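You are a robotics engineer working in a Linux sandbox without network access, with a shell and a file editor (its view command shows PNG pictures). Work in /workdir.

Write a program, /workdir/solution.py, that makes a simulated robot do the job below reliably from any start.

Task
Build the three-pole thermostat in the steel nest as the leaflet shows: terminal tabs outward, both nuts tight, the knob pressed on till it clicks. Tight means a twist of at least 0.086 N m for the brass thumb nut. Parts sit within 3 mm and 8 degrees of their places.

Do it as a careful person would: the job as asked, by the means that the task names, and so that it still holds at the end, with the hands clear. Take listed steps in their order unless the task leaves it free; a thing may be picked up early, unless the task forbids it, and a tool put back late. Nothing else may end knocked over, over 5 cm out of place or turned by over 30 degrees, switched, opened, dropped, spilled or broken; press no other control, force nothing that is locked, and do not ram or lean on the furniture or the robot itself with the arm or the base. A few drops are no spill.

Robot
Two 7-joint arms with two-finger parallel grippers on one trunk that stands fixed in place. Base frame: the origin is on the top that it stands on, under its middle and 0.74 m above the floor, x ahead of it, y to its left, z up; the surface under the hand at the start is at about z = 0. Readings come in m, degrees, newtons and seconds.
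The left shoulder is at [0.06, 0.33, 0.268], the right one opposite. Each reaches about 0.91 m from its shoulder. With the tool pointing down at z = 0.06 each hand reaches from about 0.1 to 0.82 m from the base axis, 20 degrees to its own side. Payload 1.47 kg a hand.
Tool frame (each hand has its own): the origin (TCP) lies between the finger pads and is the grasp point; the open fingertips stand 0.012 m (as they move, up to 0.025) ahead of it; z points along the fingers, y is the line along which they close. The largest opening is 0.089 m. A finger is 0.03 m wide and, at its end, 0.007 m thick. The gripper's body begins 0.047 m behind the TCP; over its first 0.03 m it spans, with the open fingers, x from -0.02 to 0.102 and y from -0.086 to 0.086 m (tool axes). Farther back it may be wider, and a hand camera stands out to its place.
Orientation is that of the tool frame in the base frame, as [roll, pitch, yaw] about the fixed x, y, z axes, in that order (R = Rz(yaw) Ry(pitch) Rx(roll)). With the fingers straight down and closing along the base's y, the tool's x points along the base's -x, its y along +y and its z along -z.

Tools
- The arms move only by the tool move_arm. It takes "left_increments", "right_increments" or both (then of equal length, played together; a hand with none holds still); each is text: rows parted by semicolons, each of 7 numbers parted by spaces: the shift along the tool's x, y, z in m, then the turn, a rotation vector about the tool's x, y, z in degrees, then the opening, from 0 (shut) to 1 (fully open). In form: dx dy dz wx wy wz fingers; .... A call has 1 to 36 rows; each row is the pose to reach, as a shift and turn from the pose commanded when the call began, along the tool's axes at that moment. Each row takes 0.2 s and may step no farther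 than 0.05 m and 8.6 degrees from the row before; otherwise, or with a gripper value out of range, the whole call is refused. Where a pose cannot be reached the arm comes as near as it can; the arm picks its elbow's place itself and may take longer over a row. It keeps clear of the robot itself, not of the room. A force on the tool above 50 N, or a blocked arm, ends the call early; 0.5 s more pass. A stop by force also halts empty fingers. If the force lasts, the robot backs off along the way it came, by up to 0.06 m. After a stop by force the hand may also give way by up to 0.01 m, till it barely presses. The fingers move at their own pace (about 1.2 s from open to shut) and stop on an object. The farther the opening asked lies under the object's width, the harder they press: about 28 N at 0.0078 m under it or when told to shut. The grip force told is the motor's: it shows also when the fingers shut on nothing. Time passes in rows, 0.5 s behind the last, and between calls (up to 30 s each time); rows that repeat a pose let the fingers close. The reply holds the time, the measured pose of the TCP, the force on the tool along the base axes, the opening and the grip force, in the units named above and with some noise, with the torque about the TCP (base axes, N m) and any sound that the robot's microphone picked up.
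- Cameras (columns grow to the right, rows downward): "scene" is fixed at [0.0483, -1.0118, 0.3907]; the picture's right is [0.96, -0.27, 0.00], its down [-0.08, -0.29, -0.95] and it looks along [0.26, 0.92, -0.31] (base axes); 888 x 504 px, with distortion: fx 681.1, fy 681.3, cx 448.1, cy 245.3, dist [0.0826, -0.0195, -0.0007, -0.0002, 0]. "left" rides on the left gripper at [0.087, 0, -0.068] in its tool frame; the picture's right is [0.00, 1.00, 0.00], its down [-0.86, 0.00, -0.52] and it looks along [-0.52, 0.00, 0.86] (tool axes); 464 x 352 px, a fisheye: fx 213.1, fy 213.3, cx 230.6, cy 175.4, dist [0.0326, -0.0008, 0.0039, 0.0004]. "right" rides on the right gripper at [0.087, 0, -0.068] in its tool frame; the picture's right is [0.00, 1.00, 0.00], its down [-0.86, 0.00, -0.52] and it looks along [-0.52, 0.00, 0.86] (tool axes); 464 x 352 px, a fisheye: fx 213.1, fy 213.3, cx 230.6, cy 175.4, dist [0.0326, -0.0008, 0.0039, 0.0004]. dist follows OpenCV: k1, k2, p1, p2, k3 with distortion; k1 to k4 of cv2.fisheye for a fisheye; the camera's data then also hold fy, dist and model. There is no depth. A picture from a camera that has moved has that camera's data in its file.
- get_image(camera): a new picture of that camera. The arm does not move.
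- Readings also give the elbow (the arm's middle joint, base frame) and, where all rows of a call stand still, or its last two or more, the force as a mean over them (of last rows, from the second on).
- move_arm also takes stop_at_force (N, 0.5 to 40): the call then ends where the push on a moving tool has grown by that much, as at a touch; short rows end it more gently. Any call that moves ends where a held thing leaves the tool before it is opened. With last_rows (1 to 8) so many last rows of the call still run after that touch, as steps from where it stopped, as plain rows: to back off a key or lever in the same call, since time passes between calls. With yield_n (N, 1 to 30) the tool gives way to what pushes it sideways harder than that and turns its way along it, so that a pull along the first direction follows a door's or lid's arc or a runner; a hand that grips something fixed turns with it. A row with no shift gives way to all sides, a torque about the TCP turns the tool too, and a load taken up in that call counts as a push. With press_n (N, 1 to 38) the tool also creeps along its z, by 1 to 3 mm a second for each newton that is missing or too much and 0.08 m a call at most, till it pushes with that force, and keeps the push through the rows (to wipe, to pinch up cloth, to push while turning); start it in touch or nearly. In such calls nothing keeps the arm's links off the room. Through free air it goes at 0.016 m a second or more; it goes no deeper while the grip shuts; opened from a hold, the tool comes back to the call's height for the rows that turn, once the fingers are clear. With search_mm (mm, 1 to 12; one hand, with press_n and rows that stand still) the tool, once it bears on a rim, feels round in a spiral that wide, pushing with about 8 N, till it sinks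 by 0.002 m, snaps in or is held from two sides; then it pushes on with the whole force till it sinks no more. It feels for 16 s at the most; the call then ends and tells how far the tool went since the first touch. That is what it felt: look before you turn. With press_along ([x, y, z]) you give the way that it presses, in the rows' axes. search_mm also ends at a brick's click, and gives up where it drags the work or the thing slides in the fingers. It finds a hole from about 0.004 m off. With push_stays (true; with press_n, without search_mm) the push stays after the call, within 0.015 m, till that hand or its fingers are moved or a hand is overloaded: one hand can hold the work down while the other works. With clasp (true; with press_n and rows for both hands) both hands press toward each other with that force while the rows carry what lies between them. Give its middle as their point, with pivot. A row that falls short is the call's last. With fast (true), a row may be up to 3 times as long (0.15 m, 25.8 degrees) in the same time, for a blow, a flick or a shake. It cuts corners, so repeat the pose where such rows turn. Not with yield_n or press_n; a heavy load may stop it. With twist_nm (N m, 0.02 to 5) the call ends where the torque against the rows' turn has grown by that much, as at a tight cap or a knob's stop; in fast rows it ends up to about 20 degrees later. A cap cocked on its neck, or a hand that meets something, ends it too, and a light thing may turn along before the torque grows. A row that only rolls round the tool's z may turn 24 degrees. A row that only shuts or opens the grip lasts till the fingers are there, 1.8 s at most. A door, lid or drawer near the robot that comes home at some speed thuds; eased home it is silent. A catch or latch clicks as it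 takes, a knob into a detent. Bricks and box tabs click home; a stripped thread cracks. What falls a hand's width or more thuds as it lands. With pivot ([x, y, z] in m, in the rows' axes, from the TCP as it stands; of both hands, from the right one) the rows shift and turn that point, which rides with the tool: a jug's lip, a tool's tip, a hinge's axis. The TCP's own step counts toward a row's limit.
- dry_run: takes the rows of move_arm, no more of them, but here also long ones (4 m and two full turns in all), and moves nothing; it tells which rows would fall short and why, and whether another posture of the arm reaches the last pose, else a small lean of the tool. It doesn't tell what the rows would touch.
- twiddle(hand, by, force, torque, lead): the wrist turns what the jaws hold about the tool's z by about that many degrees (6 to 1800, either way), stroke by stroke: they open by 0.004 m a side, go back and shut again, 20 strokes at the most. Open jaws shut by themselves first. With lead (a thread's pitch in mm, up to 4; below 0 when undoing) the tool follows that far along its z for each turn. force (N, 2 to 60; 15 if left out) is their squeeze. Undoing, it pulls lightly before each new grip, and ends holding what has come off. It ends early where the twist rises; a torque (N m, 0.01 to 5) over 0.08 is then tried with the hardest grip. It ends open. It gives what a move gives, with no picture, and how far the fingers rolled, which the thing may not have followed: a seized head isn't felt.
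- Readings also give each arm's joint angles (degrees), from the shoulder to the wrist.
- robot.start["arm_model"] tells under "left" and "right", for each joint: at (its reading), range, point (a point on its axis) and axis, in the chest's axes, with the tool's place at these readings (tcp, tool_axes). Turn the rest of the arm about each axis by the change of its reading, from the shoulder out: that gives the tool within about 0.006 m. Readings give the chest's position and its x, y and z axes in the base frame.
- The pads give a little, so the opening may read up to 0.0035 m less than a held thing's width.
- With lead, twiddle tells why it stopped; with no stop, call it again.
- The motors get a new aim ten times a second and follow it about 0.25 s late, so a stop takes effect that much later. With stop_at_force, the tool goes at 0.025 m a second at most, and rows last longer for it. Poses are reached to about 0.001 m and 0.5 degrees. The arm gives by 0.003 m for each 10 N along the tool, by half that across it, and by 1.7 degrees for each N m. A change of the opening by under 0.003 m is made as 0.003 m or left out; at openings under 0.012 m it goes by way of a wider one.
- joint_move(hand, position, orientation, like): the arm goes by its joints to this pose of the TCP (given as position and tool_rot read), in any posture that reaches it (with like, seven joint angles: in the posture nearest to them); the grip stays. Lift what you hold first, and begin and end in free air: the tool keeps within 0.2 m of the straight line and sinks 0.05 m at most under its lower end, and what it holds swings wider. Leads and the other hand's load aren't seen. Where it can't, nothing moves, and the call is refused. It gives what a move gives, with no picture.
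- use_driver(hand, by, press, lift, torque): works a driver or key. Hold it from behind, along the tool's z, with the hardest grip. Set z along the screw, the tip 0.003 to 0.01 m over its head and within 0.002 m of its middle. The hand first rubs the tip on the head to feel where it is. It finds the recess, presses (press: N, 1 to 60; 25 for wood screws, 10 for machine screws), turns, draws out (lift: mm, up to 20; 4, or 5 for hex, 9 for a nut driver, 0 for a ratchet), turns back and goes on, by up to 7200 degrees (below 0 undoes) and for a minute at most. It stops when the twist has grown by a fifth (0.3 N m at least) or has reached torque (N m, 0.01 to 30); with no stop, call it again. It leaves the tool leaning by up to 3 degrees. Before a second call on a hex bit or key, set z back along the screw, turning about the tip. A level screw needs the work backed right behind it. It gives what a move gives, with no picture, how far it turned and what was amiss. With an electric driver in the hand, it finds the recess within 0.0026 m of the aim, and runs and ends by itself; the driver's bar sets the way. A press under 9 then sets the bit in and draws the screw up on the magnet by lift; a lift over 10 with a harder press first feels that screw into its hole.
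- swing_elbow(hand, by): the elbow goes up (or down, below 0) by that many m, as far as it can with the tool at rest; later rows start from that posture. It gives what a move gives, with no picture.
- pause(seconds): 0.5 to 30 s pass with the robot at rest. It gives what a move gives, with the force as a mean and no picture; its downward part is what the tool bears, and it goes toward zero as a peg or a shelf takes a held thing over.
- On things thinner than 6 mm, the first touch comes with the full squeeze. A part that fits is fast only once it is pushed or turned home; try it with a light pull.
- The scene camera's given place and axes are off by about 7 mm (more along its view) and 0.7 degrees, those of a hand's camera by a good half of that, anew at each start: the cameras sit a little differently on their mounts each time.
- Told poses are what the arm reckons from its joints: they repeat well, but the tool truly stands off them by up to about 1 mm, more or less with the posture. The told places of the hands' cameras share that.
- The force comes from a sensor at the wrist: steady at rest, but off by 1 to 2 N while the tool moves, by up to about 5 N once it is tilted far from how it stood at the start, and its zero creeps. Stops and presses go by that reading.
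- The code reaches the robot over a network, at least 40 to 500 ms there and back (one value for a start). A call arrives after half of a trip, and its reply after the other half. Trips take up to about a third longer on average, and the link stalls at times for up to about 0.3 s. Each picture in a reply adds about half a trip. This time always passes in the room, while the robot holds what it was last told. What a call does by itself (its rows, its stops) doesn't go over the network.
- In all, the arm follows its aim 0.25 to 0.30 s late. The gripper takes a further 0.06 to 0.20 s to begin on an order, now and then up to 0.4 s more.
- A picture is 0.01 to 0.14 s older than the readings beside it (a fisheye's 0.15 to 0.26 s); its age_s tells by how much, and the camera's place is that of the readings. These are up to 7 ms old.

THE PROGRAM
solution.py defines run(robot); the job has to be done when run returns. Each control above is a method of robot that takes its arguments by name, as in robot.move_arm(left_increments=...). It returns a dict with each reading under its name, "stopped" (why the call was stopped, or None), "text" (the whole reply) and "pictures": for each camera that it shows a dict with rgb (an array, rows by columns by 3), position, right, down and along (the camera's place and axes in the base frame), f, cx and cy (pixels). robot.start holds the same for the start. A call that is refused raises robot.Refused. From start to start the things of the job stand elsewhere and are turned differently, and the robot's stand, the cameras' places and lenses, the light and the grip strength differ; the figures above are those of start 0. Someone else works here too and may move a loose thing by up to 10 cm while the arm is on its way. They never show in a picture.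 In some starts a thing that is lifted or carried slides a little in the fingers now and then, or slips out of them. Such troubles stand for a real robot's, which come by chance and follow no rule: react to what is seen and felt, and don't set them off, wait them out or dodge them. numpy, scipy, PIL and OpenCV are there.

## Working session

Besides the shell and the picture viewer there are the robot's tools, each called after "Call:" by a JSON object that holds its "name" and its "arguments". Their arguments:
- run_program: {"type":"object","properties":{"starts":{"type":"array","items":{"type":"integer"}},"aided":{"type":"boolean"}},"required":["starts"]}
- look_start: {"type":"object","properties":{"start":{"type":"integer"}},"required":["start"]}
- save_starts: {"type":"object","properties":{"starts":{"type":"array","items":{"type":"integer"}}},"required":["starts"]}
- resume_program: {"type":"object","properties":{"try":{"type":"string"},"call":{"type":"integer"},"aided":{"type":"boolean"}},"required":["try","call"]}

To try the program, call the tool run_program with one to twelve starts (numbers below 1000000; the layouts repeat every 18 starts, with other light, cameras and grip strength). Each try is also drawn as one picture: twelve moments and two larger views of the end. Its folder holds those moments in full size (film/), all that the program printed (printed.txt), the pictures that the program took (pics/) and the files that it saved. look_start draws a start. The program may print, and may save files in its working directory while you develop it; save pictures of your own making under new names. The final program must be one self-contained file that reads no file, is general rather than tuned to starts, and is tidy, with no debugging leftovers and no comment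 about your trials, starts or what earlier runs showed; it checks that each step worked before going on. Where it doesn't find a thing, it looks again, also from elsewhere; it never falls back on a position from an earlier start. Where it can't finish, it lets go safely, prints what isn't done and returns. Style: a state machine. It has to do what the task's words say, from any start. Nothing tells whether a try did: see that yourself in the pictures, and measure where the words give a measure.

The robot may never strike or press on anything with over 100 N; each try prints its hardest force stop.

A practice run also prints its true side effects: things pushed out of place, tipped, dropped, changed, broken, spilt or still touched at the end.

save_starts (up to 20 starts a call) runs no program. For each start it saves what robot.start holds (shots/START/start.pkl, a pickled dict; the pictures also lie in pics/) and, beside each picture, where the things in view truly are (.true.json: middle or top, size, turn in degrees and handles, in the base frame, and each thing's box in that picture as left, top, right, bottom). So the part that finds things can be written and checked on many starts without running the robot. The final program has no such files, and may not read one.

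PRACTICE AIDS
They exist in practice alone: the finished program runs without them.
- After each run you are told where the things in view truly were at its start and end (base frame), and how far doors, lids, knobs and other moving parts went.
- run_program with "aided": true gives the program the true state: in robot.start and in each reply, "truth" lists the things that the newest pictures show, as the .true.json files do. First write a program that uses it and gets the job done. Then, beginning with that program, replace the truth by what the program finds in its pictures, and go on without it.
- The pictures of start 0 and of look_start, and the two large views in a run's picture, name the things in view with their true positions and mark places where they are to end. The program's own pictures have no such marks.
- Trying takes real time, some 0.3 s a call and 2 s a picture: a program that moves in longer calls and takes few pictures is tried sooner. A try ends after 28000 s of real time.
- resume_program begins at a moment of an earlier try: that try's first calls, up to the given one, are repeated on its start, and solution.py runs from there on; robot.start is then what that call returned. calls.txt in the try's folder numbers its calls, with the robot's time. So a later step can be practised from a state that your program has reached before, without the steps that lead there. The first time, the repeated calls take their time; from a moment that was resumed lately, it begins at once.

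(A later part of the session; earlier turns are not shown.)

```bash
cd /workdir/dev; cat arm.py space.py
```

```text
from kinds import *
from devlog import *

FULL_OPENING = 88.9
FREE_STEP, CARRYING_STEP = 35.0, 16.0
GIVE = 0.37


class Trouble(Exception):
    """Something did not go as planned."""


class Link:
    """The robot, its newest readings and what it has heard."""

    def __init__(self, robot):
        self.robot, self.latest, self.sounds = robot, robot.start, []

    def call(self, control, **arguments):
        """Use one of the robot's controls; returns why it was stopped, or None."""
        try:
            self.latest = getattr(self.robot, control)(**arguments)
        except self.robot.Refused as refusal:
            raise Trouble(f"{control} was refused: {refusal}") from None
        self.sounds += [line for line in self.latest["text"].splitlines() if line.startswith("heard")]
        log_call(self, control, arguments)  #dev
        return self.latest["stopped"]

    def heard(self, sound):
        return any(sound in line for line in self.sounds)


def apart(a, b):
    """The distance and the angle between two poses."""
    twist = to_twist(inv(a) @ b)
    return np.linalg.norm(twist[:3]), np.linalg.norm(twist[3:])


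def line(start, end, step):
    """Evenly spaced poses that lead from the start to the end."""
    distance, angle = apart(start, end)
    count, twist = int(max(distance / step, angle / 7)) + 1, to_twist(inv(start) @ end)
    return [start @ from_twist(twist * k / count) for k in range(1, count + 1)]


class Arm:
    """One arm with its gripper and camera. 'load' is the thing it holds, posed in the tool's frame."""

    def __init__(self, link, name):
        start = link.robot.start
        self.link, self.name, self.first_picture = link, name, start["pictures"][name]
        self.chain = Chain(start["arm_model"][name], np.array(start["chest position"]) * 1000)
        u, _, vt = np.linalg.svd(np.array([self.first_picture[axis] for axis in ("right", "down", "along")]).T)
        self.mount = inv(self.pose) @ frame(np.array(self.first_picture["position"]) * 1000, rotation=u @ vt)
        self.aim, self.opening, self.load = self.pose, FULL_OPENING, None
        self.column, self.rest, self.parked = column_model(*self.chain.shoulder), self.joints, True

    def reading(self, key):
        return np.array(self.link.latest[f"{self.name}_{key}"], float)

    @property
    def pose(self):
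        turn = Rotation.from_euler("xyz", self.reading("tool_rot"), degrees=True)
        return frame(self.reading("position") * 1000, rotation=turn.as_matrix())

    @property
    def joints(self):
        return self.reading("joint angles")

    @property
    def width(self):
        return float(self.reading("gripper_width")) * 1000

    @property
    def force(self):
        return self.reading("wrist_force")

    def limbs(self, joints):
        """The upper arm, the forearm and the wrist as solids."""
        links, points = self.chain.links(joints), self.chain.points
        elbow, wrist, flange = (apply(links[j], points[j]) for j in (3, 4, 6))
        shoulder = points[0] + 170 * unit(elbow - points[0])
        return [rod("unknown", 130, shoulder, elbow + 60 * unit(elbow - shoulder)),
                rod("unknown", 140, elbow, wrist + 45 * unit(wrist - elbow)), rod("unknown", 130, wrist, flange)]

    def solids(self, joints):
        return self.column + self.limbs(joints) + placed(hand_volume(FULL_OPENING), self.chain.forward(joints))

    def follow(self, poses, **options):
        """Play the poses as rows; returns why the motion was stopped, or None."""
        for first in range(0, len(poses), 22):
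            rows, before = poses[first:first + 22], self.aim
            numbers = [[*(to_twist(inv(before) @ T) / (1000, 1000, 1000, 1, 1, 1)), self.opening / FULL_OPENING]
                       for T in rows]
            text = ";".join(" ".join(f"{value:.5f}" for value in row) for row in numbers)
            stopped = self.link.call("move_arm", **{f"{self.name}_increments": text}, **options)
            if stopped and "row's line" not in stopped:
                self.aim = self.pose
                return stopped
            if stopped or "press_n" in options:
                way = unit((rows[-1] - before)[:3, 3]) if stopped else before[:3, 2]
                self.aim = frame(way * (way @ (self.pose - before)[:3, 3])) @ before
                return stopped
            self.aim = rows[-1]
            if apart(before, self.aim)[0] > 3:
                self.track()
        return None

    def track(self):
        """Rows count from the commanded pose, which is not told: keep the idea of it near the readings."""
        distance, angle = apart(self.aim, self.pose)
        gain = 0.3 if distance < 2.2 and angle < 1.5 else 1.0
        self.aim = self.aim @ from_twist(gain * to_twist(inv(self.aim) @ self.pose))

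    def move(self, poses):
        """Play the poses through free air and come to rest."""
        stopped = self.follow(poses + poses[-1:] * 2)
        if stopped:
            raise Trouble(stopped)

    def go(self, target):
        self.move(line(self.aim, target, CARRYING_STEP if self.load else FREE_STEP))

    def feel(self, target, force, step=1.5):
        """Move slowly to the target, or till the push has grown by the force; tells whether it touched."""
        return self.follow(line(self.aim, target, step) + [target], stop_at_force=force) is not None

    def press(self, force):
        """Push along the fingers for a moment and ease off again; returns the pose under the push."""
        self.follow([self.aim] * 4, press_n=force)
        pushed, eased = self.pose, self.aim
        self.aim = eased @ frame(GIVE * force * Z)
        self.follow([eased] * 2)
        return pushed

    def grip(self, opening):
        self.opening = float(np.clip(opening, 0, FULL_OPENING))
        self.follow([self.aim] * 3)

    def use(self, control, **arguments):
        """Use a control that leaves the hand at a pose of its own choosing."""
        stopped = self.link.call(control, hand=self.name, **arguments)
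        self.aim = self.pose
        return stopped

    def swing(self, target, posture):
        """Take up a posture at the target, if the robot knows a way there."""
        angles = Rotation.from_matrix(target[:3, :3]).as_euler("xyz", degrees=True)
        try:
            stopped = self.use("joint_move", position=(target[:3, 3] / 1000).tolist(), orientation=angles.tolist(),
                               like=posture.tolist())
        except Trouble:
            return
        if stopped:
            raise Trouble(stopped)
        self.aim = target
        self.track()

    def view_of(self, picture):
        return View(picture, self.pose, self.mount, finger_model(self.width) + knuckle_model(self.width))

    def look(self):
        reply = self.link.robot.get_image(camera=self.name)
        view = self.view_of(reply["pictures"][self.name])
        keep(view, self, reply.get("truth"))  #dev
        return view

    def calibrate(self, background):
        """Find how the camera sits on its mount from the fingers' outline at three openings."""
        views, twist = [], np.zeros(6)
        for opening in (FULL_OPENING, 56, 24):
            self.grip(opening)
            views.append((self.look(), self.width))
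        for reach in (14, 10, 7, 5, 4, 3, 2, 2):
            levers, measures = [], []
            for view, width in views:
                view.pose, view.hand = view.tool @ self.mount @ from_twist(twist), placed(knuckle_model(width), view.tool)
                edges = visible_edges(view, placed(finger_model(width), view.tool), background)
                measures.append(measure(view, edges, reach))
                levers.append(-leverage(edges, view.pose))
            offset, weight = np.hstack(measures)
            twist += robust_step(np.vstack(levers), offset, weight, (4, 4, 4, 0.3, 0.3, 0.3), twist, 0.25 * reach)
        log("cal", self.name, twist, np.mean((abs(offset) < 1) & (weight > 0.1)), len(offset))  #dev
        if np.mean((abs(offset) < 1) & (weight > 0.1)) < 0.7:
            raise Trouble(f"the {self.name} camera does not show the fingers clearly")
        self.mount = self.mount @ from_twist(twist)
        views[-1][0].hand += placed(finger_model(self.width), self.pose)
        return views[-1][0]
from arm import *

ROLLS = np.arange(-170.0, 171.0)
ROOMY, PASSING = 12.0, np.array([7, 5, -10, -5])
LEVELS = (52, 100, 135, 200, 280)


def posture_cost(q):
    """How awkward each posture is: a swung elbow, a twisted forearm, a joint near its end."""
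    beyond = np.stack([abs(q[:, 0]) - 100, q[:, 3] - 155, 55 - q[:, 3], abs(q[:, 6]) - 135])
    return 0.3 * (abs(q[:, 2]) + abs(q[:, 4])) + np.maximum(beyond, 0).sum(0)


class Space:
    """The points that one arm has to keep clear of: those of the things closely, and nowhere beneath them;
    those of the furniture, the other arm and its own column with a margin each."""

    def __init__(self, arm, things, furniture, other_arm, leeway=0.0):
        overhang = things[things[:, 2] > 50][::2]
        self.things = np.concatenate([things] + [overhang - depth * Z for depth in (15, 30, 45)])
        self.obstacles = (self.things, 0), (furniture, 14), (other_arm, 55), (surface(arm.column, 18.0), 7)
        self.arm, self.leeway, self.known = arm, leeway, {}

    def room(self, solids):
        """The room between the solids and each sort of obstacle, beyond its margin."""
        reach = np.array([abs(s.pose[:3, :3]) @ s.half for s in solids]) + ROOMY
        middles = np.array([s.pose[:3, 3] for s in solids])
        low, high, rooms = (middles - reach).min(0), (middles + reach).max(0), []
        for points, margin in self.obstacles:
            near = points[np.all((points > low - margin) & (points < high + margin), axis=1)]
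            rooms.append(gaps(solids, near, ROOMY + margin).min() - margin if len(near) else ROOMY)
        return np.array(rooms)

    def limb_room(self, joints):
        return self.room(self.arm.limbs(joints)) + (0, 0, 0, 18)

    def posture(self, tool):
        """The easiest joint angles for the tool's pose that keep the limbs clear, with their cost."""
        key = tool.round(2).tobytes()
            self.known[key] = self.easiest(self.arm.chain.postures(tool, ROLLS))

    def easiest(self, q):
        q = q[(abs(q[:, 2]) < 100) & (abs(q[:, 4]) < 110) & (q[:, 3] > 36) & (q[:, 3] < 172) & (abs(q[:, 6]) < 160)]
        for _ in range(6):
            if not len(q):
                break
            costs = posture_cost(q)
            best = q[np.argmin(costs)]
            if self.limb_room(best).min() > -self.leeway:
                return best, costs.min()
            q = q[abs(q - best).max(1) > 14]
        return None, np.inf

    def cost(self, tool, opening, rise):
        """How awkward it is to work at this pose and to come down to it from a height; infinite if impossible."""
        hand = placed(hand_volume(opening), tool)
        joints, cost = self.posture(tool)
        room = self.room(hand).min() if np.isfinite(cost) and lowest(hand[2:]) > 4 else -1
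        above = raised(tool, rise)
        if room < 0.3 or self.posture(above)[0] is None or self.room(placed(hand_volume(opening), above)).min() < 0:
            return np.inf, joints
        return cost + 2.5 * (ROOMY - room), joints

    def sweep(self, start, end):
        """Closely spaced postures on the way from one to another."""
        poses = self.arm.chain.forward(np.linspace(start, end, 9))
        distance, angle = 8 * np.max([apart(a, b) for a, b in zip(poses, poses[1:])], axis=0)
        return np.linspace(start, end, int(max(distance / CARRYING_STEP, angle / 6.5)) + 2)

    def room_at(self, joints, hand):
        """The room round the hand and the limbs in a posture, and how low the hand reaches."""
        solids = placed(hand, self.arm.chain.forward(joints))
        return np.minimum(self.room(solids), self.limb_room(joints)), lowest(solids)

    def is_free(self, postures, hand, margins=PASSING):
        """Whether the way keeps the margins and stays above the loose things; it may be as tight as its ends."""
        for room, height in (self.room_at(joints, hand) for joints in (postures[0], postures[-1])):
            margins = np.minimum(margins, room - 2 + (99 * (height < LEVELS[2] - 8), 0, 0, 0))
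        way = (self.room_at(joints, hand) for a, b in zip(postures, postures[1:]) for joints in self.sweep(a, b))
        return all(np.all(room >= margins) and height > LEVELS[0] - 10 for room, height in way)

    def stops_over(self, tool, hand):
        """Poses straight above the tool's from which it may travel, with their postures, the lowest first."""
        rises = sorted({max(0.0, level - lowest(placed(hand, tool))) for level in LEVELS})
        stops = [(raised(tool, rise), self.posture(raised(tool, rise))[0]) for rise in rises]
        if tool is self.arm.aim and rises[0] == 0:
            stops[0] = tool, self.arm.joints
        return [stop for stop in stops if stop[1] is not None]

    def route(self, goal, hand):
        """The stops of a free way from above the hand to above the goal, if need be with the hand drawn in."""
        pairs = list(product(self.stops_over(self.arm.aim, hand), self.stops_over(goal, hand)))
        pairs.sort(key=lambda pair: pair[0][0][2, 3] + pair[1][0][2, 3] + 0.5 * abs(pair[0][0][2, 3] - pair[1][0][2, 3]))
        foot = self.arm.chain.shoulder * (1, 1, 0)
        for hub in (None, (370, 300), (370, 180), (280, 360)):
            for first, last in pairs:
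                hubs = [pointing_down(foot + hub[0] * unit(T[:3, 3] * (1, 1, 0) - foot) + hub[1] * Z,
                                      yaw_of(T @ frame(rotation=rot(X, 180.0)))) for T, _ in (first, last) if hub]
                stops = [first, *((T, self.posture(T)[0]) for T in hubs), last]
                if all(q is not None for _, q in stops) and self.is_free([q for _, q in stops], hand):
                    return zip(*stops)
        raise Trouble(f"no free way for the {self.arm.name} hand")

    def travel(self, goal, opening):
        """Take the hand up, across and down to the goal, with the fingers at the opening when it is there."""
        arm = self.arm
        hand = hand_volume(arm.width) + (arm.load.solids if arm.load else hand_volume(opening))
        route, postures = self.route(goal, hand)
        log("route", arm.name, *[T[:3, 3].round() for T in route], postures[-1].round())  #dev
        arm.parked = False
        if apart(route[0], arm.aim)[0] >= 1:
            arm.go(route[0])
        arm.opening = opening
        way = np.concatenate([self.sweep(a, b)[1:] for a, b in zip(postures, postures[1:])])
        poses = [*arm.chain.forward(way)[:-1:1 if arm.load else 2], route[-1]]
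        arm.move([T for a, b in zip([arm.aim] + poses, poses) for T in line(a, b, 48.0)])
        if apart(arm.pose, route[-1])[0] > 4 or abs(arm.joints - postures[-1]).max() > 30:
            log("posture off by", (arm.joints - postures[-1]).round(), apart(arm.pose, route[-1]))  #dev
            if self.is_free([arm.joints, postures[-1]], hand, PASSING + 4):
                arm.swing(route[-1], postures[-1])
        if apart(arm.aim, goal)[0] > 1.5:
            arm.go(goal)
        distance, angle = apart(arm.pose, goal)
        if distance > 4 or angle > 3:
            raise Trouble(f"the {arm.name} hand does not get there")
```

```bash
cd /workdir/dev; cat steps.py bench.py
```

```text
from space import *

Grip = namedtuple("Grip", "yaws width tip x shift", defaults=(0.0, 0.0))
Grip.__doc__ = "The fingers close along y, turned by a yaw, 'tip' above the foot; the pads stand aside by the shift."
ACROSS, ALONG, ALL_ROUND = (0, 180), (90, 270), tuple(range(0, 360, 15))

Step = namedtuple("Step", "name kind base seat entry grip release short", defaults=(0.0,))
Step.__doc__ = """One part to fit. Its seat is given in the frame of the base, the part that takes it. The last
'entry' millimetres of its way down are guided, and the fingers may have to let go 'short' of the seat."""

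SPARE_GRIPS = {
    BODY: [Grip(ALONG, 82, 4), *(Grip(ALL_ROUND, 8.5, 32, PILLAR_X * side) for side in SIDES)],
    TERMINAL: [Grip(ACROSS, 10, 10), Grip(ALONG, 10, 6)],
    BRIDGE: [Grip(ACROSS, 14, 23), Grip(ALONG, 12, 16)],
    YOKE: [Grip(ACROSS, 24, 2, shift=10 * side) for side in SIDES],
    CAPSULE: [Grip(ALL_ROUND, 32.4, 8.5)],
    BRACKET: [Grip(ALL_ROUND, 6, 16)],
    NUT: [Grip(ALL_ROUND, 16, 2.5, shift=8 * side) for side in SIDES],
    KNOB: [Grip(ALL_ROUND, 28, 13)],
}


def leaflet_steps():
    steps = [Step("switch body", BODY, NEST, frame((0, 0, NEST_TOP)), 7, Grip(ACROSS, 54, 6), 10)]
    for x, y in product((-1, 1, 0), SIDES):
        grip = Grip(ACROSS, 10, 10, shift=7 * x * y) if x else Grip(ACROSS, 10, 12.5)
        seat = frame((PITCH * x, PITCH * y, POCKET_FLOOR), 90 + 90 * y)
        steps.append(Step(f"terminal {len(steps)}", TERMINAL, BODY, seat, 7, grip, 3.5, 0 if x else 4.5))
    for number, x in enumerate((0, 1, -1), 1):
        seat = frame((PITCH * x, 0, POCKET_FLOOR))
        steps.append(Step(f"bridge {number}", BRIDGE, BODY, seat, 7, Grip(ACROSS, 14, 23, shift=5 * x), 3.5))
    steps += [Step("yoke", YOKE, BODY, frame((0, 0, 39)), 33, Grip(ACROSS, 24, 2), 8),
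              Step("capsule", CAPSULE, YOKE, frame((0, 0, 5)), 4, Grip(ACROSS, 32.4, 8.5), 6),
              Step("bracket", BRACKET, BODY, frame((0, 0, 56)), 10, Grip(ACROSS, 40, 2), 8)]
    for number, x in enumerate(SIDES, 1):
        steps.append(Step(f"nut {number}", NUT, BRACKET, frame((PILLAR_X * x, 0, 8)), 8, Grip(ALL_ROUND, 16, 2.5), 8, 4.9))
    return steps + [Step("knob", KNOB, BRACKET, frame((0, 0, 19.7)), 12, Grip(ALL_ROUND, 28, 6), 10, 1.8)]


def tool_for(grip, yaw, lean=0.0):
    """The tool's pose in the part's frame. A leaning finger takes the part with its lower corner."""
    height = grip.tip + 5.5 * abs(np.sin(np.radians(lean)))
    tip = pointing_down(grip.x * X + grip.shift * rot(Z, yaw % 180) @ X + height * Z, yaw, lean)
    return tip @ frame((11 * np.sign(lean), 0, -fingertip(grip.width)))


STEPS = leaflet_steps()


def step_for(kind):
    return next(step for step in STEPS if step.kind is kind)
from steps import *
from scipy.spatial import KDTree

Plan = namedtuple("Plan", "cost arm thing grip hold opening goal turn")
Plan.__doc__ = """How a thing is taken ('hold' is the tool's pose in its frame) and the pose that it is brought to.
'turn' is its yaw in its seat, or None if the goal is a place on the mat."""


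def leaflet_probes():
    """The leaflet's lower margin and the mat before it and beside its corners."""
    slope, x = np.array([0, np.cos(np.radians(55)), np.sin(np.radians(55))]), np.linspace(-1, 1, 24)
    groups = [(np.outer(200 * x, X) + 9 * slope, MATERIALS.index("paper"), 1), (np.outer(200 * x, X) - 9 * Y, MAT, 1)]
    for side in SIDES:
        groups += [(np.outer(201 * side + 3 * x, X) + np.outer(12 + 6 * x, slope), MATERIALS.index("paper"), 0.4),
                   (np.outer(221 * side + 4 * x, X) + np.outer(-1 + 0 * x, Y), MAT, 0.4)]
    return Probes(groups)


def find_nest(views):
    found = []
    for view in views:
        scan = Scan(view, [])
        found += [scan.examine(NEST, pose, []) for pose in scan.candidates(NEST, [], 800)]
    return max((thing for thing in found if thing.score > SURE), key=lambda thing: thing.score, default=None)


def find_leaflet(views, nest):
    """The nest's pose with its y toward the leaflet, and the leaflet's pose; None if that is not seen."""
    probes, scans, best = leaflet_probes(), [Scan(view, []) for view in views], (0.7, None)
    places = np.array(list(product(np.arange(-180, 181, 6), np.arange(140, 301, 5), [0])), float)
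    for half_turn, yaw in product((0, 180), (-5, -2.5, 0, 2.5, 5)):
        turned = nest.pose @ frame(yaw=half_turn)
        points = apply(turned, places[:, None] + probes.points @ rot(Z, yaw).T)
        likeness, seen = np.stack([scan.read(points, probes.material) for scan in scans], axis=1)
        scores = probes.score((likeness * seen).sum(0) / np.maximum(seen.sum(0), 1), seen.any(0))
        if scores.max() > best[0]:
            best = scores.max(), (turned, turned @ frame(places[np.argmax(scores)], yaw))
    log("leaflet", best[0], best[1] and to_twist(inv(best[1][0]) @ best[1][1]))  #dev
    return best[1]


def find_load(view, load, width, others):
    """Where the held thing is; it may have slid down in the fingers."""
    about, slack = view.tool @ frame((0, 0, fingertip(width) - 3)), (0.3, 0.3, 2, 0.2, 0.7, 0.5)
    fits = {slide: fit([view], load.kind.solids, raised(view.tool @ load.pose, -slide), slack, others, about, (6, 4, 3, 2, 2))
            for slide in (0, 4, 8)}
    return fits[max(fits, key=lambda slide: fits[slide].quality - 0.02 * slide)]


class Bench:
    """What is known of the bench: the furniture, the assembly so far and the loose things."""

    def __init__(self, arms):
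        self.arms, self.assembly, self.loose = arms, [], []
        self.furniture, self.furniture_cloud = [], np.zeros((0, 3))
        self.furnish(mast_model())
        self.spots, self.seen_from, self.shunned = np.zeros((0, 3)), np.zeros(0), []

    def furnish(self, solids):
        self.furniture += solids
        self.furniture_cloud = surface(self.furniture, 18.0)

    def lay_out(self, nest_pose, leaflet_pose):
        """Take in where the nest and the furniture stand, and list the spots where a part might lie."""
        self.assembly = [Thing(NEST, nest_pose)]
        self.furnish(placed(leaflet_model(), leaflet_pose) + placed(board_model(), nest_pose))
        spots = apply(nest_pose, list(product(np.arange(-600, 601, 40), np.arange(-400, 401, 40), [8])))
        reach = np.min([np.linalg.norm((spots - arm.chain.shoulder)[:, :2], axis=1) for arm in self.arms], axis=0)
        free = gaps(self.fixed_solids, spots, 30) > 14
        self.spots = spots[free & (reach < 880) & (spots[:, 0] > -30)]
        self.seen_from = np.full(len(self.spots), np.inf)
        for arm in self.arms:
            arm.rest, arm.parked = self.resting_posture(arm), False

    def resting_posture(self, arm):
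        """A posture in which the arm waits, drawn in and away from the nest."""
        shoulder, options = arm.chain.shoulder, []
        space = Space(arm, self.nest.cloud, self.furniture_cloud, self.other(arm).chain.shoulder[None])
        for outward, turn, height in product(range(-30, 51, 10), (0, 90, -90), (300, 370)):
            bearing = outward * np.sign(shoulder[1])
            tool = pointing_down(shoulder * (1, 1, 0) + 280 * rot(Z, bearing) @ X + height * Z, bearing + turn)
            cost, joints = space.cost(tool, FULL_OPENING, 0)
            x, y, _ = apply(inv(self.nest.pose), tool[:3, 3])
            cost += abs(turn) / 30 + height / 20 - outward / 3 + max(0, 400 - np.hypot(x, y)) / 3
            options.append((cost if y < 340 else np.inf, joints))
        cost, joints = min(options, key=lambda option: option[0])
        return joints if np.isfinite(cost) else arm.joints

    @property
    def nest(self):
        return self.assembly[0]

    @property
    def fixed_solids(self):
        return self.furniture + solids_of(self.assembly) + [solid for arm in self.arms for solid in arm.column]

    @property
    def trays(self):
        return [thing for thing in self.loose if thing.kind in TRAYS]

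    def fitted(self, kind):
        return [thing for thing in self.assembly if thing.kind is kind]

    def other(self, arm):
        return self.arms[1 - self.arms.index(arm)]

    def space(self, arm, without=None, travelling=False):
        """The room for an arm to work in while the other rests, or to travel in now, clear above the assembly."""
        clouds, other = [thing.cloud for thing in self.assembly + self.loose if thing is not without], self.other(arm)
        if travelling:
            top = max(thing.cloud[:, 2].max() for thing in self.assembly)
            clouds.append(surface(placed([box("unknown", span(110), span(110), (0, top))], self.nest.pose), 9.0))
        limbs = surface(other.solids(other.joints if travelling else other.rest), 25.0)
        return Space(arm, np.concatenate(clouds), self.furniture_cloud, limbs, 8.0 * travelling)

    def seat(self, step):
        """Where the step's part is to sit, also if what takes it is still to come."""
        bases = self.fitted(step.base)
        return (bases[0].pose if bases else self.seat(step_for(step.base))) @ step.seat

    def from_nest(self, places):
        return np.linalg.norm((places - self.nest.place)[..., :2], axis=-1)

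    def take_away(self, taken):
        """Strike a thing off the list, and whatever else was thought to lie in its place."""
        self.loose = [thing for thing in self.loose if thing.kind in TRAYS or gaps(taken.solids, thing.cloud, 5).min() > 0]

    def forget(self, place, radius):
        """Count the spots round a place as not yet seen."""
        self.seen_from[np.linalg.norm((self.spots - place)[:, :2], axis=1) < radius] = np.inf

    def take_in(self, arm, view, expected=None):
        """Bring the list of loose things up to date with a view; returns the expected one as it shows there."""
        self.loose = [thing for thing in self.loose if thing is not expected]
        held, other = placed(arm.load.solids, view.tool) if arm.load else [], self.other(arm)
        scan = Scan(view, self.fixed_solids + other.solids(other.joints) + held)
        reach = min(500.0, 2.0 * view.eye[2])
        seen = np.all([scan.shows(self.spots + 22 * offset, reach) for offset in (X, Y, -X, -Y)], axis=0)
        self.seen_from[seen] = np.minimum(self.seen_from, np.linalg.norm(self.spots - view.eye, axis=1))[seen]
        self.merge(scan, TRAYS, [], reach)
        scan.cover([solid for tray in self.trays for solid in tray.solids[1:]])
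        wanted = [kind for kind in PARTS if len(self.fitted(kind)) < kind.count]
        self.loose = [thing for thing in self.loose if thing.kind in TRAYS or thing.kind in wanted]
        found = self.merge(scan, wanted, self.trays, reach)
        if not expected:
            return None
        for thing in found:
            if np.linalg.norm(thing.place - expected.place) < 0.5 * expected.kind.radius + 10:
                return thing if thing.kind is expected.kind else None
        thing = scan.examine(expected.kind, expected.pose, self.trays)
        log("second look", show([thing]), thing.info)  #dev
        if thing.score < 0.8 * SURE:
            return None
        self.loose.append(thing)
        return thing

    def merge(self, scan, kinds, trays, reach):
        """Drop the things that the scan belies and add those that it shows anew or more finely."""
        old = {thing: scan.colour(thing, trays) for thing in self.loose if thing.kind in kinds}
        belied = [thing for thing, colour in old.items() if colour < 0.33 and scan.shows(thing.cloud, reach).mean() > 0.7]
        self.loose = [thing for thing in self.loose if thing not in belied]
        found = scan.things(kinds, trays, reach)
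        for new in found:
            rivals = [thing for thing in self.loose if thing in old and (thing.kind is new.kind and new.kind in TRAYS or
                      gaps(thing.solids, new.cloud, 5).min() < 1)]
            if all(new.score > thing.score * (new.pixel / thing.pixel) ** 0.5 - 0.12 or old[thing] < 0.45 for thing in rivals):
                self.loose = [thing for thing in self.loose if thing not in rivals] + [new]
        return [thing for thing in found if thing in self.loose]

    def register(self, view, base, others):
        """How far off the assembly stands in this view; the base part's own play is taken up as well."""
        solids = solids_of(self.assembly)
        whole = fit([view], solids, frame(), (2, 2, 0.5, 0.15, 0.15, 1), others, frame(base.place))
        if whole.quality < 0.4:
            raise Trouble("the assembly does not look as it should")
        rest = placed(solids_of([thing for thing in self.assembly if thing is not base]), whole.pose) + others
        part = fit([view], base.kind.solids, whole.pose @ base.pose, (0.3, 0.3, 0.1, 0.02, 0.02, 0.3), rest, reaches=(3, 2, 2))
        log("register", to_twist(inv(frame(base.place)) @ whole.pose @ frame(base.place)), whole.quality, whole.count, "base", to_twist(inv(whole.pose @ base.pose) @ part.pose), part.quality, part.count)  #dev
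        if base is not self.nest:
            base.pose = inv(whole.pose) @ part.pose
        return whole.pose

    def next_spot(self, hint):
        """The spot nearest to the hint that has not been seen well, and a height to look at it from."""
        if not np.any(self.seen_from > 320):
            self.forget(hint, np.inf)
        limit, height = (470, 250) if np.any(self.seen_from > 470) else (320, 160)
        nearest = np.argmin(np.where(self.seen_from > limit, np.linalg.norm(self.spots - hint, axis=1), np.inf))
        self.seen_from[np.linalg.norm(self.spots - self.spots[nearest], axis=1) < 60] = 320
        return self.spots[nearest], height

    def over_nest(self, arm, height):
        """A pose over the empty nest, with the fingers closing along its length if they can."""
        space, options = self.space(arm), []
        for yaw in range(0, 360, 15):
            tool = self.nest.pose @ pointing_down(10 * rot(Z, yaw) @ X + height * Z, yaw)
            cost, joints = space.cost(tool, FULL_OPENING, 0)
            if np.isfinite(cost) and not self.is_shunned(arm, tool):
                options.append((cost + self.effort(arm, tool, joints) + abs(wrap(yaw - 90, 180)), tool))
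        if not options:
            raise Trouble(f"the {arm.name} hand does not reach the nest")
        return min(options, key=lambda option: option[0])[1]

    def is_shunned(self, arm, tool):
        """Whether the arm has already failed at this pose."""
        return any(arm is other and np.linalg.norm((tool - pose)[:2, 3]) < 25 and apart(tool, pose)[1] < 12
                   for other, pose in self.shunned)

    def effort(self, arm, tool, joints):
        """The cost of getting an arm from where it is to a posture."""
        change = np.linalg.norm(tool[:2, 3] - arm.pose[:2, 3]) / 30 + apart(tool, arm.pose)[1] / 12
        crossing = max(0, -tool[1, 3] * np.sign(arm.chain.shoulder[1]) - 120) / 8
        return min(change, 15) + abs(joints[6] - arm.joints[6]) / 30 + crossing + 15 * arm.parked

    def viewpoint(self, spot, height, turn=0.0):
        """An arm and a pose from which it sees the spot well, or None."""
        for leans in ((0,), (25, -20), (45,)):
            options = []
            for arm in self.arms:
                space = self.space(arm)
                for yaw, lean in product(np.arange(0, 360, 30.0) + turn, leans):
                    tool = pointing_down(spot, yaw, lean) @ frame((0, 0, -height))
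                    cost, joints = space.cost(tool, FULL_OPENING, 0)
                    if np.isfinite(cost) and not self.is_shunned(arm, tool):
                        options.append((cost + self.effort(arm, tool, joints), arm, tool))
            if options:
                return min(options, key=lambda option: option[0])[1:]
        return None

    def picks(self, thing, grips, leans):
        """All ways to take the thing, as plans that lack their goal."""
        for arm in self.arms:
            space = self.space(arm, without=thing)
            for grip, lean in product(grips, leans):
                for yaw, (slack, extra) in product(grip.yaws, ((14, 0), (7, 15))):
                    hold, opening = tool_for(grip, yaw, lean), min(grip.width + slack, FULL_OPENING)
                    tool = thing.pose @ hold
                    if self.is_shunned(arm, tool) or lean and gaps(placed(hand_volume(opening), hold), thing.kind.cloud, 5).min() < 0.3:
                        continue
                    cost, joints = space.cost(tool, opening, max(60, thing.kind.height + 25 - grip.tip))
                    if np.isfinite(cost):
                        cost += extra + abs(lean) + self.effort(arm, tool, joints)
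                        yield Plan(cost, arm, thing, grip, hold, opening, None, None), joints, space

    def plan(self, step, things):
        """The best plan for one of the things: to its seat if that can be done, else to a handier place."""
        for planner in (self.plan_to_seat, self.plan_to_shift):
            plans = [planner(step if thing.kind is step.kind else step_for(thing.kind), thing) for thing in things
                     if thing.kind is step.kind or planner == self.plan_to_shift]
            plans = [plan for plan in plans if plan]
            if plans:
                return min(plans, key=lambda plan: plan.cost - 60 * plan.thing.score)
        return None

    def plan_to_seat(self, step, thing):
        """The easiest way to take the thing and seat it in the same grip, or None."""
        seat, plans = self.seat(step), []
        for turn in range(0, 360, step.kind.period or 90):
            grip = step.grip._replace(shift=step.grip.shift * np.cos(np.radians(turn)))
            for plan, joints, space in self.picks(thing, [grip], (0,)):
                yaw = turn if step.kind.period else turn + yaw_of(pointing_down(Z, 0) @ inv(plan.hold))
                goal = seat @ frame(yaw=yaw)
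                cost, end = space.cost(raised(goal @ plan.hold, step.short + 1), grip.width + step.release, 80)
                if np.isfinite(cost) and not self.is_shunned(plan.arm, goal @ plan.hold):
                    cost += plan.cost + abs(end[6] - joints[6]) / 12 + 20 * (turn % 180 > 0)
                    plans.append(plan._replace(cost=cost, goal=goal, turn=yaw))
        return min(plans, key=lambda plan: plan.cost, default=None)

    def plan_to_shift(self, step, thing):
        """The easiest way to take the thing anyhow and put it where it can be taken properly, or None."""
        for leans in ((0,), (15, -15, 30, -30), (45, -42)):
            picks = [plan for plan, _, _ in self.picks(thing, [step.grip], leans)]
            picks += [plan._replace(cost=plan.cost + 25) for plan, _, _ in self.picks(thing, SPARE_GRIPS[thing.kind], leans)]
            for plan in sorted(picks, key=lambda plan: plan.cost)[:4]:
                goal = self.free_place(step, plan)
                if goal is not None:
                    return plan._replace(goal=goal)
        return None

    def free_place(self, step, plan):
        """A pose on the bare mat where the plan's grip can put its thing and a grip for the seat can take it."""
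        kind, space = plan.thing.kind, self.space(plan.arm, without=plan.thing)
        spots = self.spots[np.isfinite(self.seen_from)] * (1, 1, 0)
        obstacles = np.concatenate([space.things, surface(self.fixed_solids, 18.0)])
        room = KDTree(obstacles[obstacles[:, 2] < 250, :2]).query(spots[:, :2])[0] - kind.radius
        room[self.from_nest(spots) < 110 + kind.radius] = 0
        costs = np.linalg.norm(spots - plan.thing.place, axis=1) + self.from_nest(spots)
        costs += 3 * abs(np.linalg.norm((spots - plan.arm.chain.shoulder)[:, :2], axis=1) - 450) - 8 * np.minimum(room, 60)
        for spot in spots[np.argsort(np.where(room > 25, costs, np.inf))[:min(8, np.sum(room > 25))]]:
            for turn in (0, 45, -45, 90, -90, 180):
                goal = frame(spot, yaw_of(plan.thing.pose) + turn)
                if space.cost(goal @ plan.hold, plan.opening, 70)[0] < 60:
                    loose, self.loose = self.loose, [thing for thing in self.loose if thing is not plan.thing]
                    onward, self.loose = self.plan_to_seat(step, Thing(kind, goal)), loose
                    if onward:
                        return goal
        return None
```

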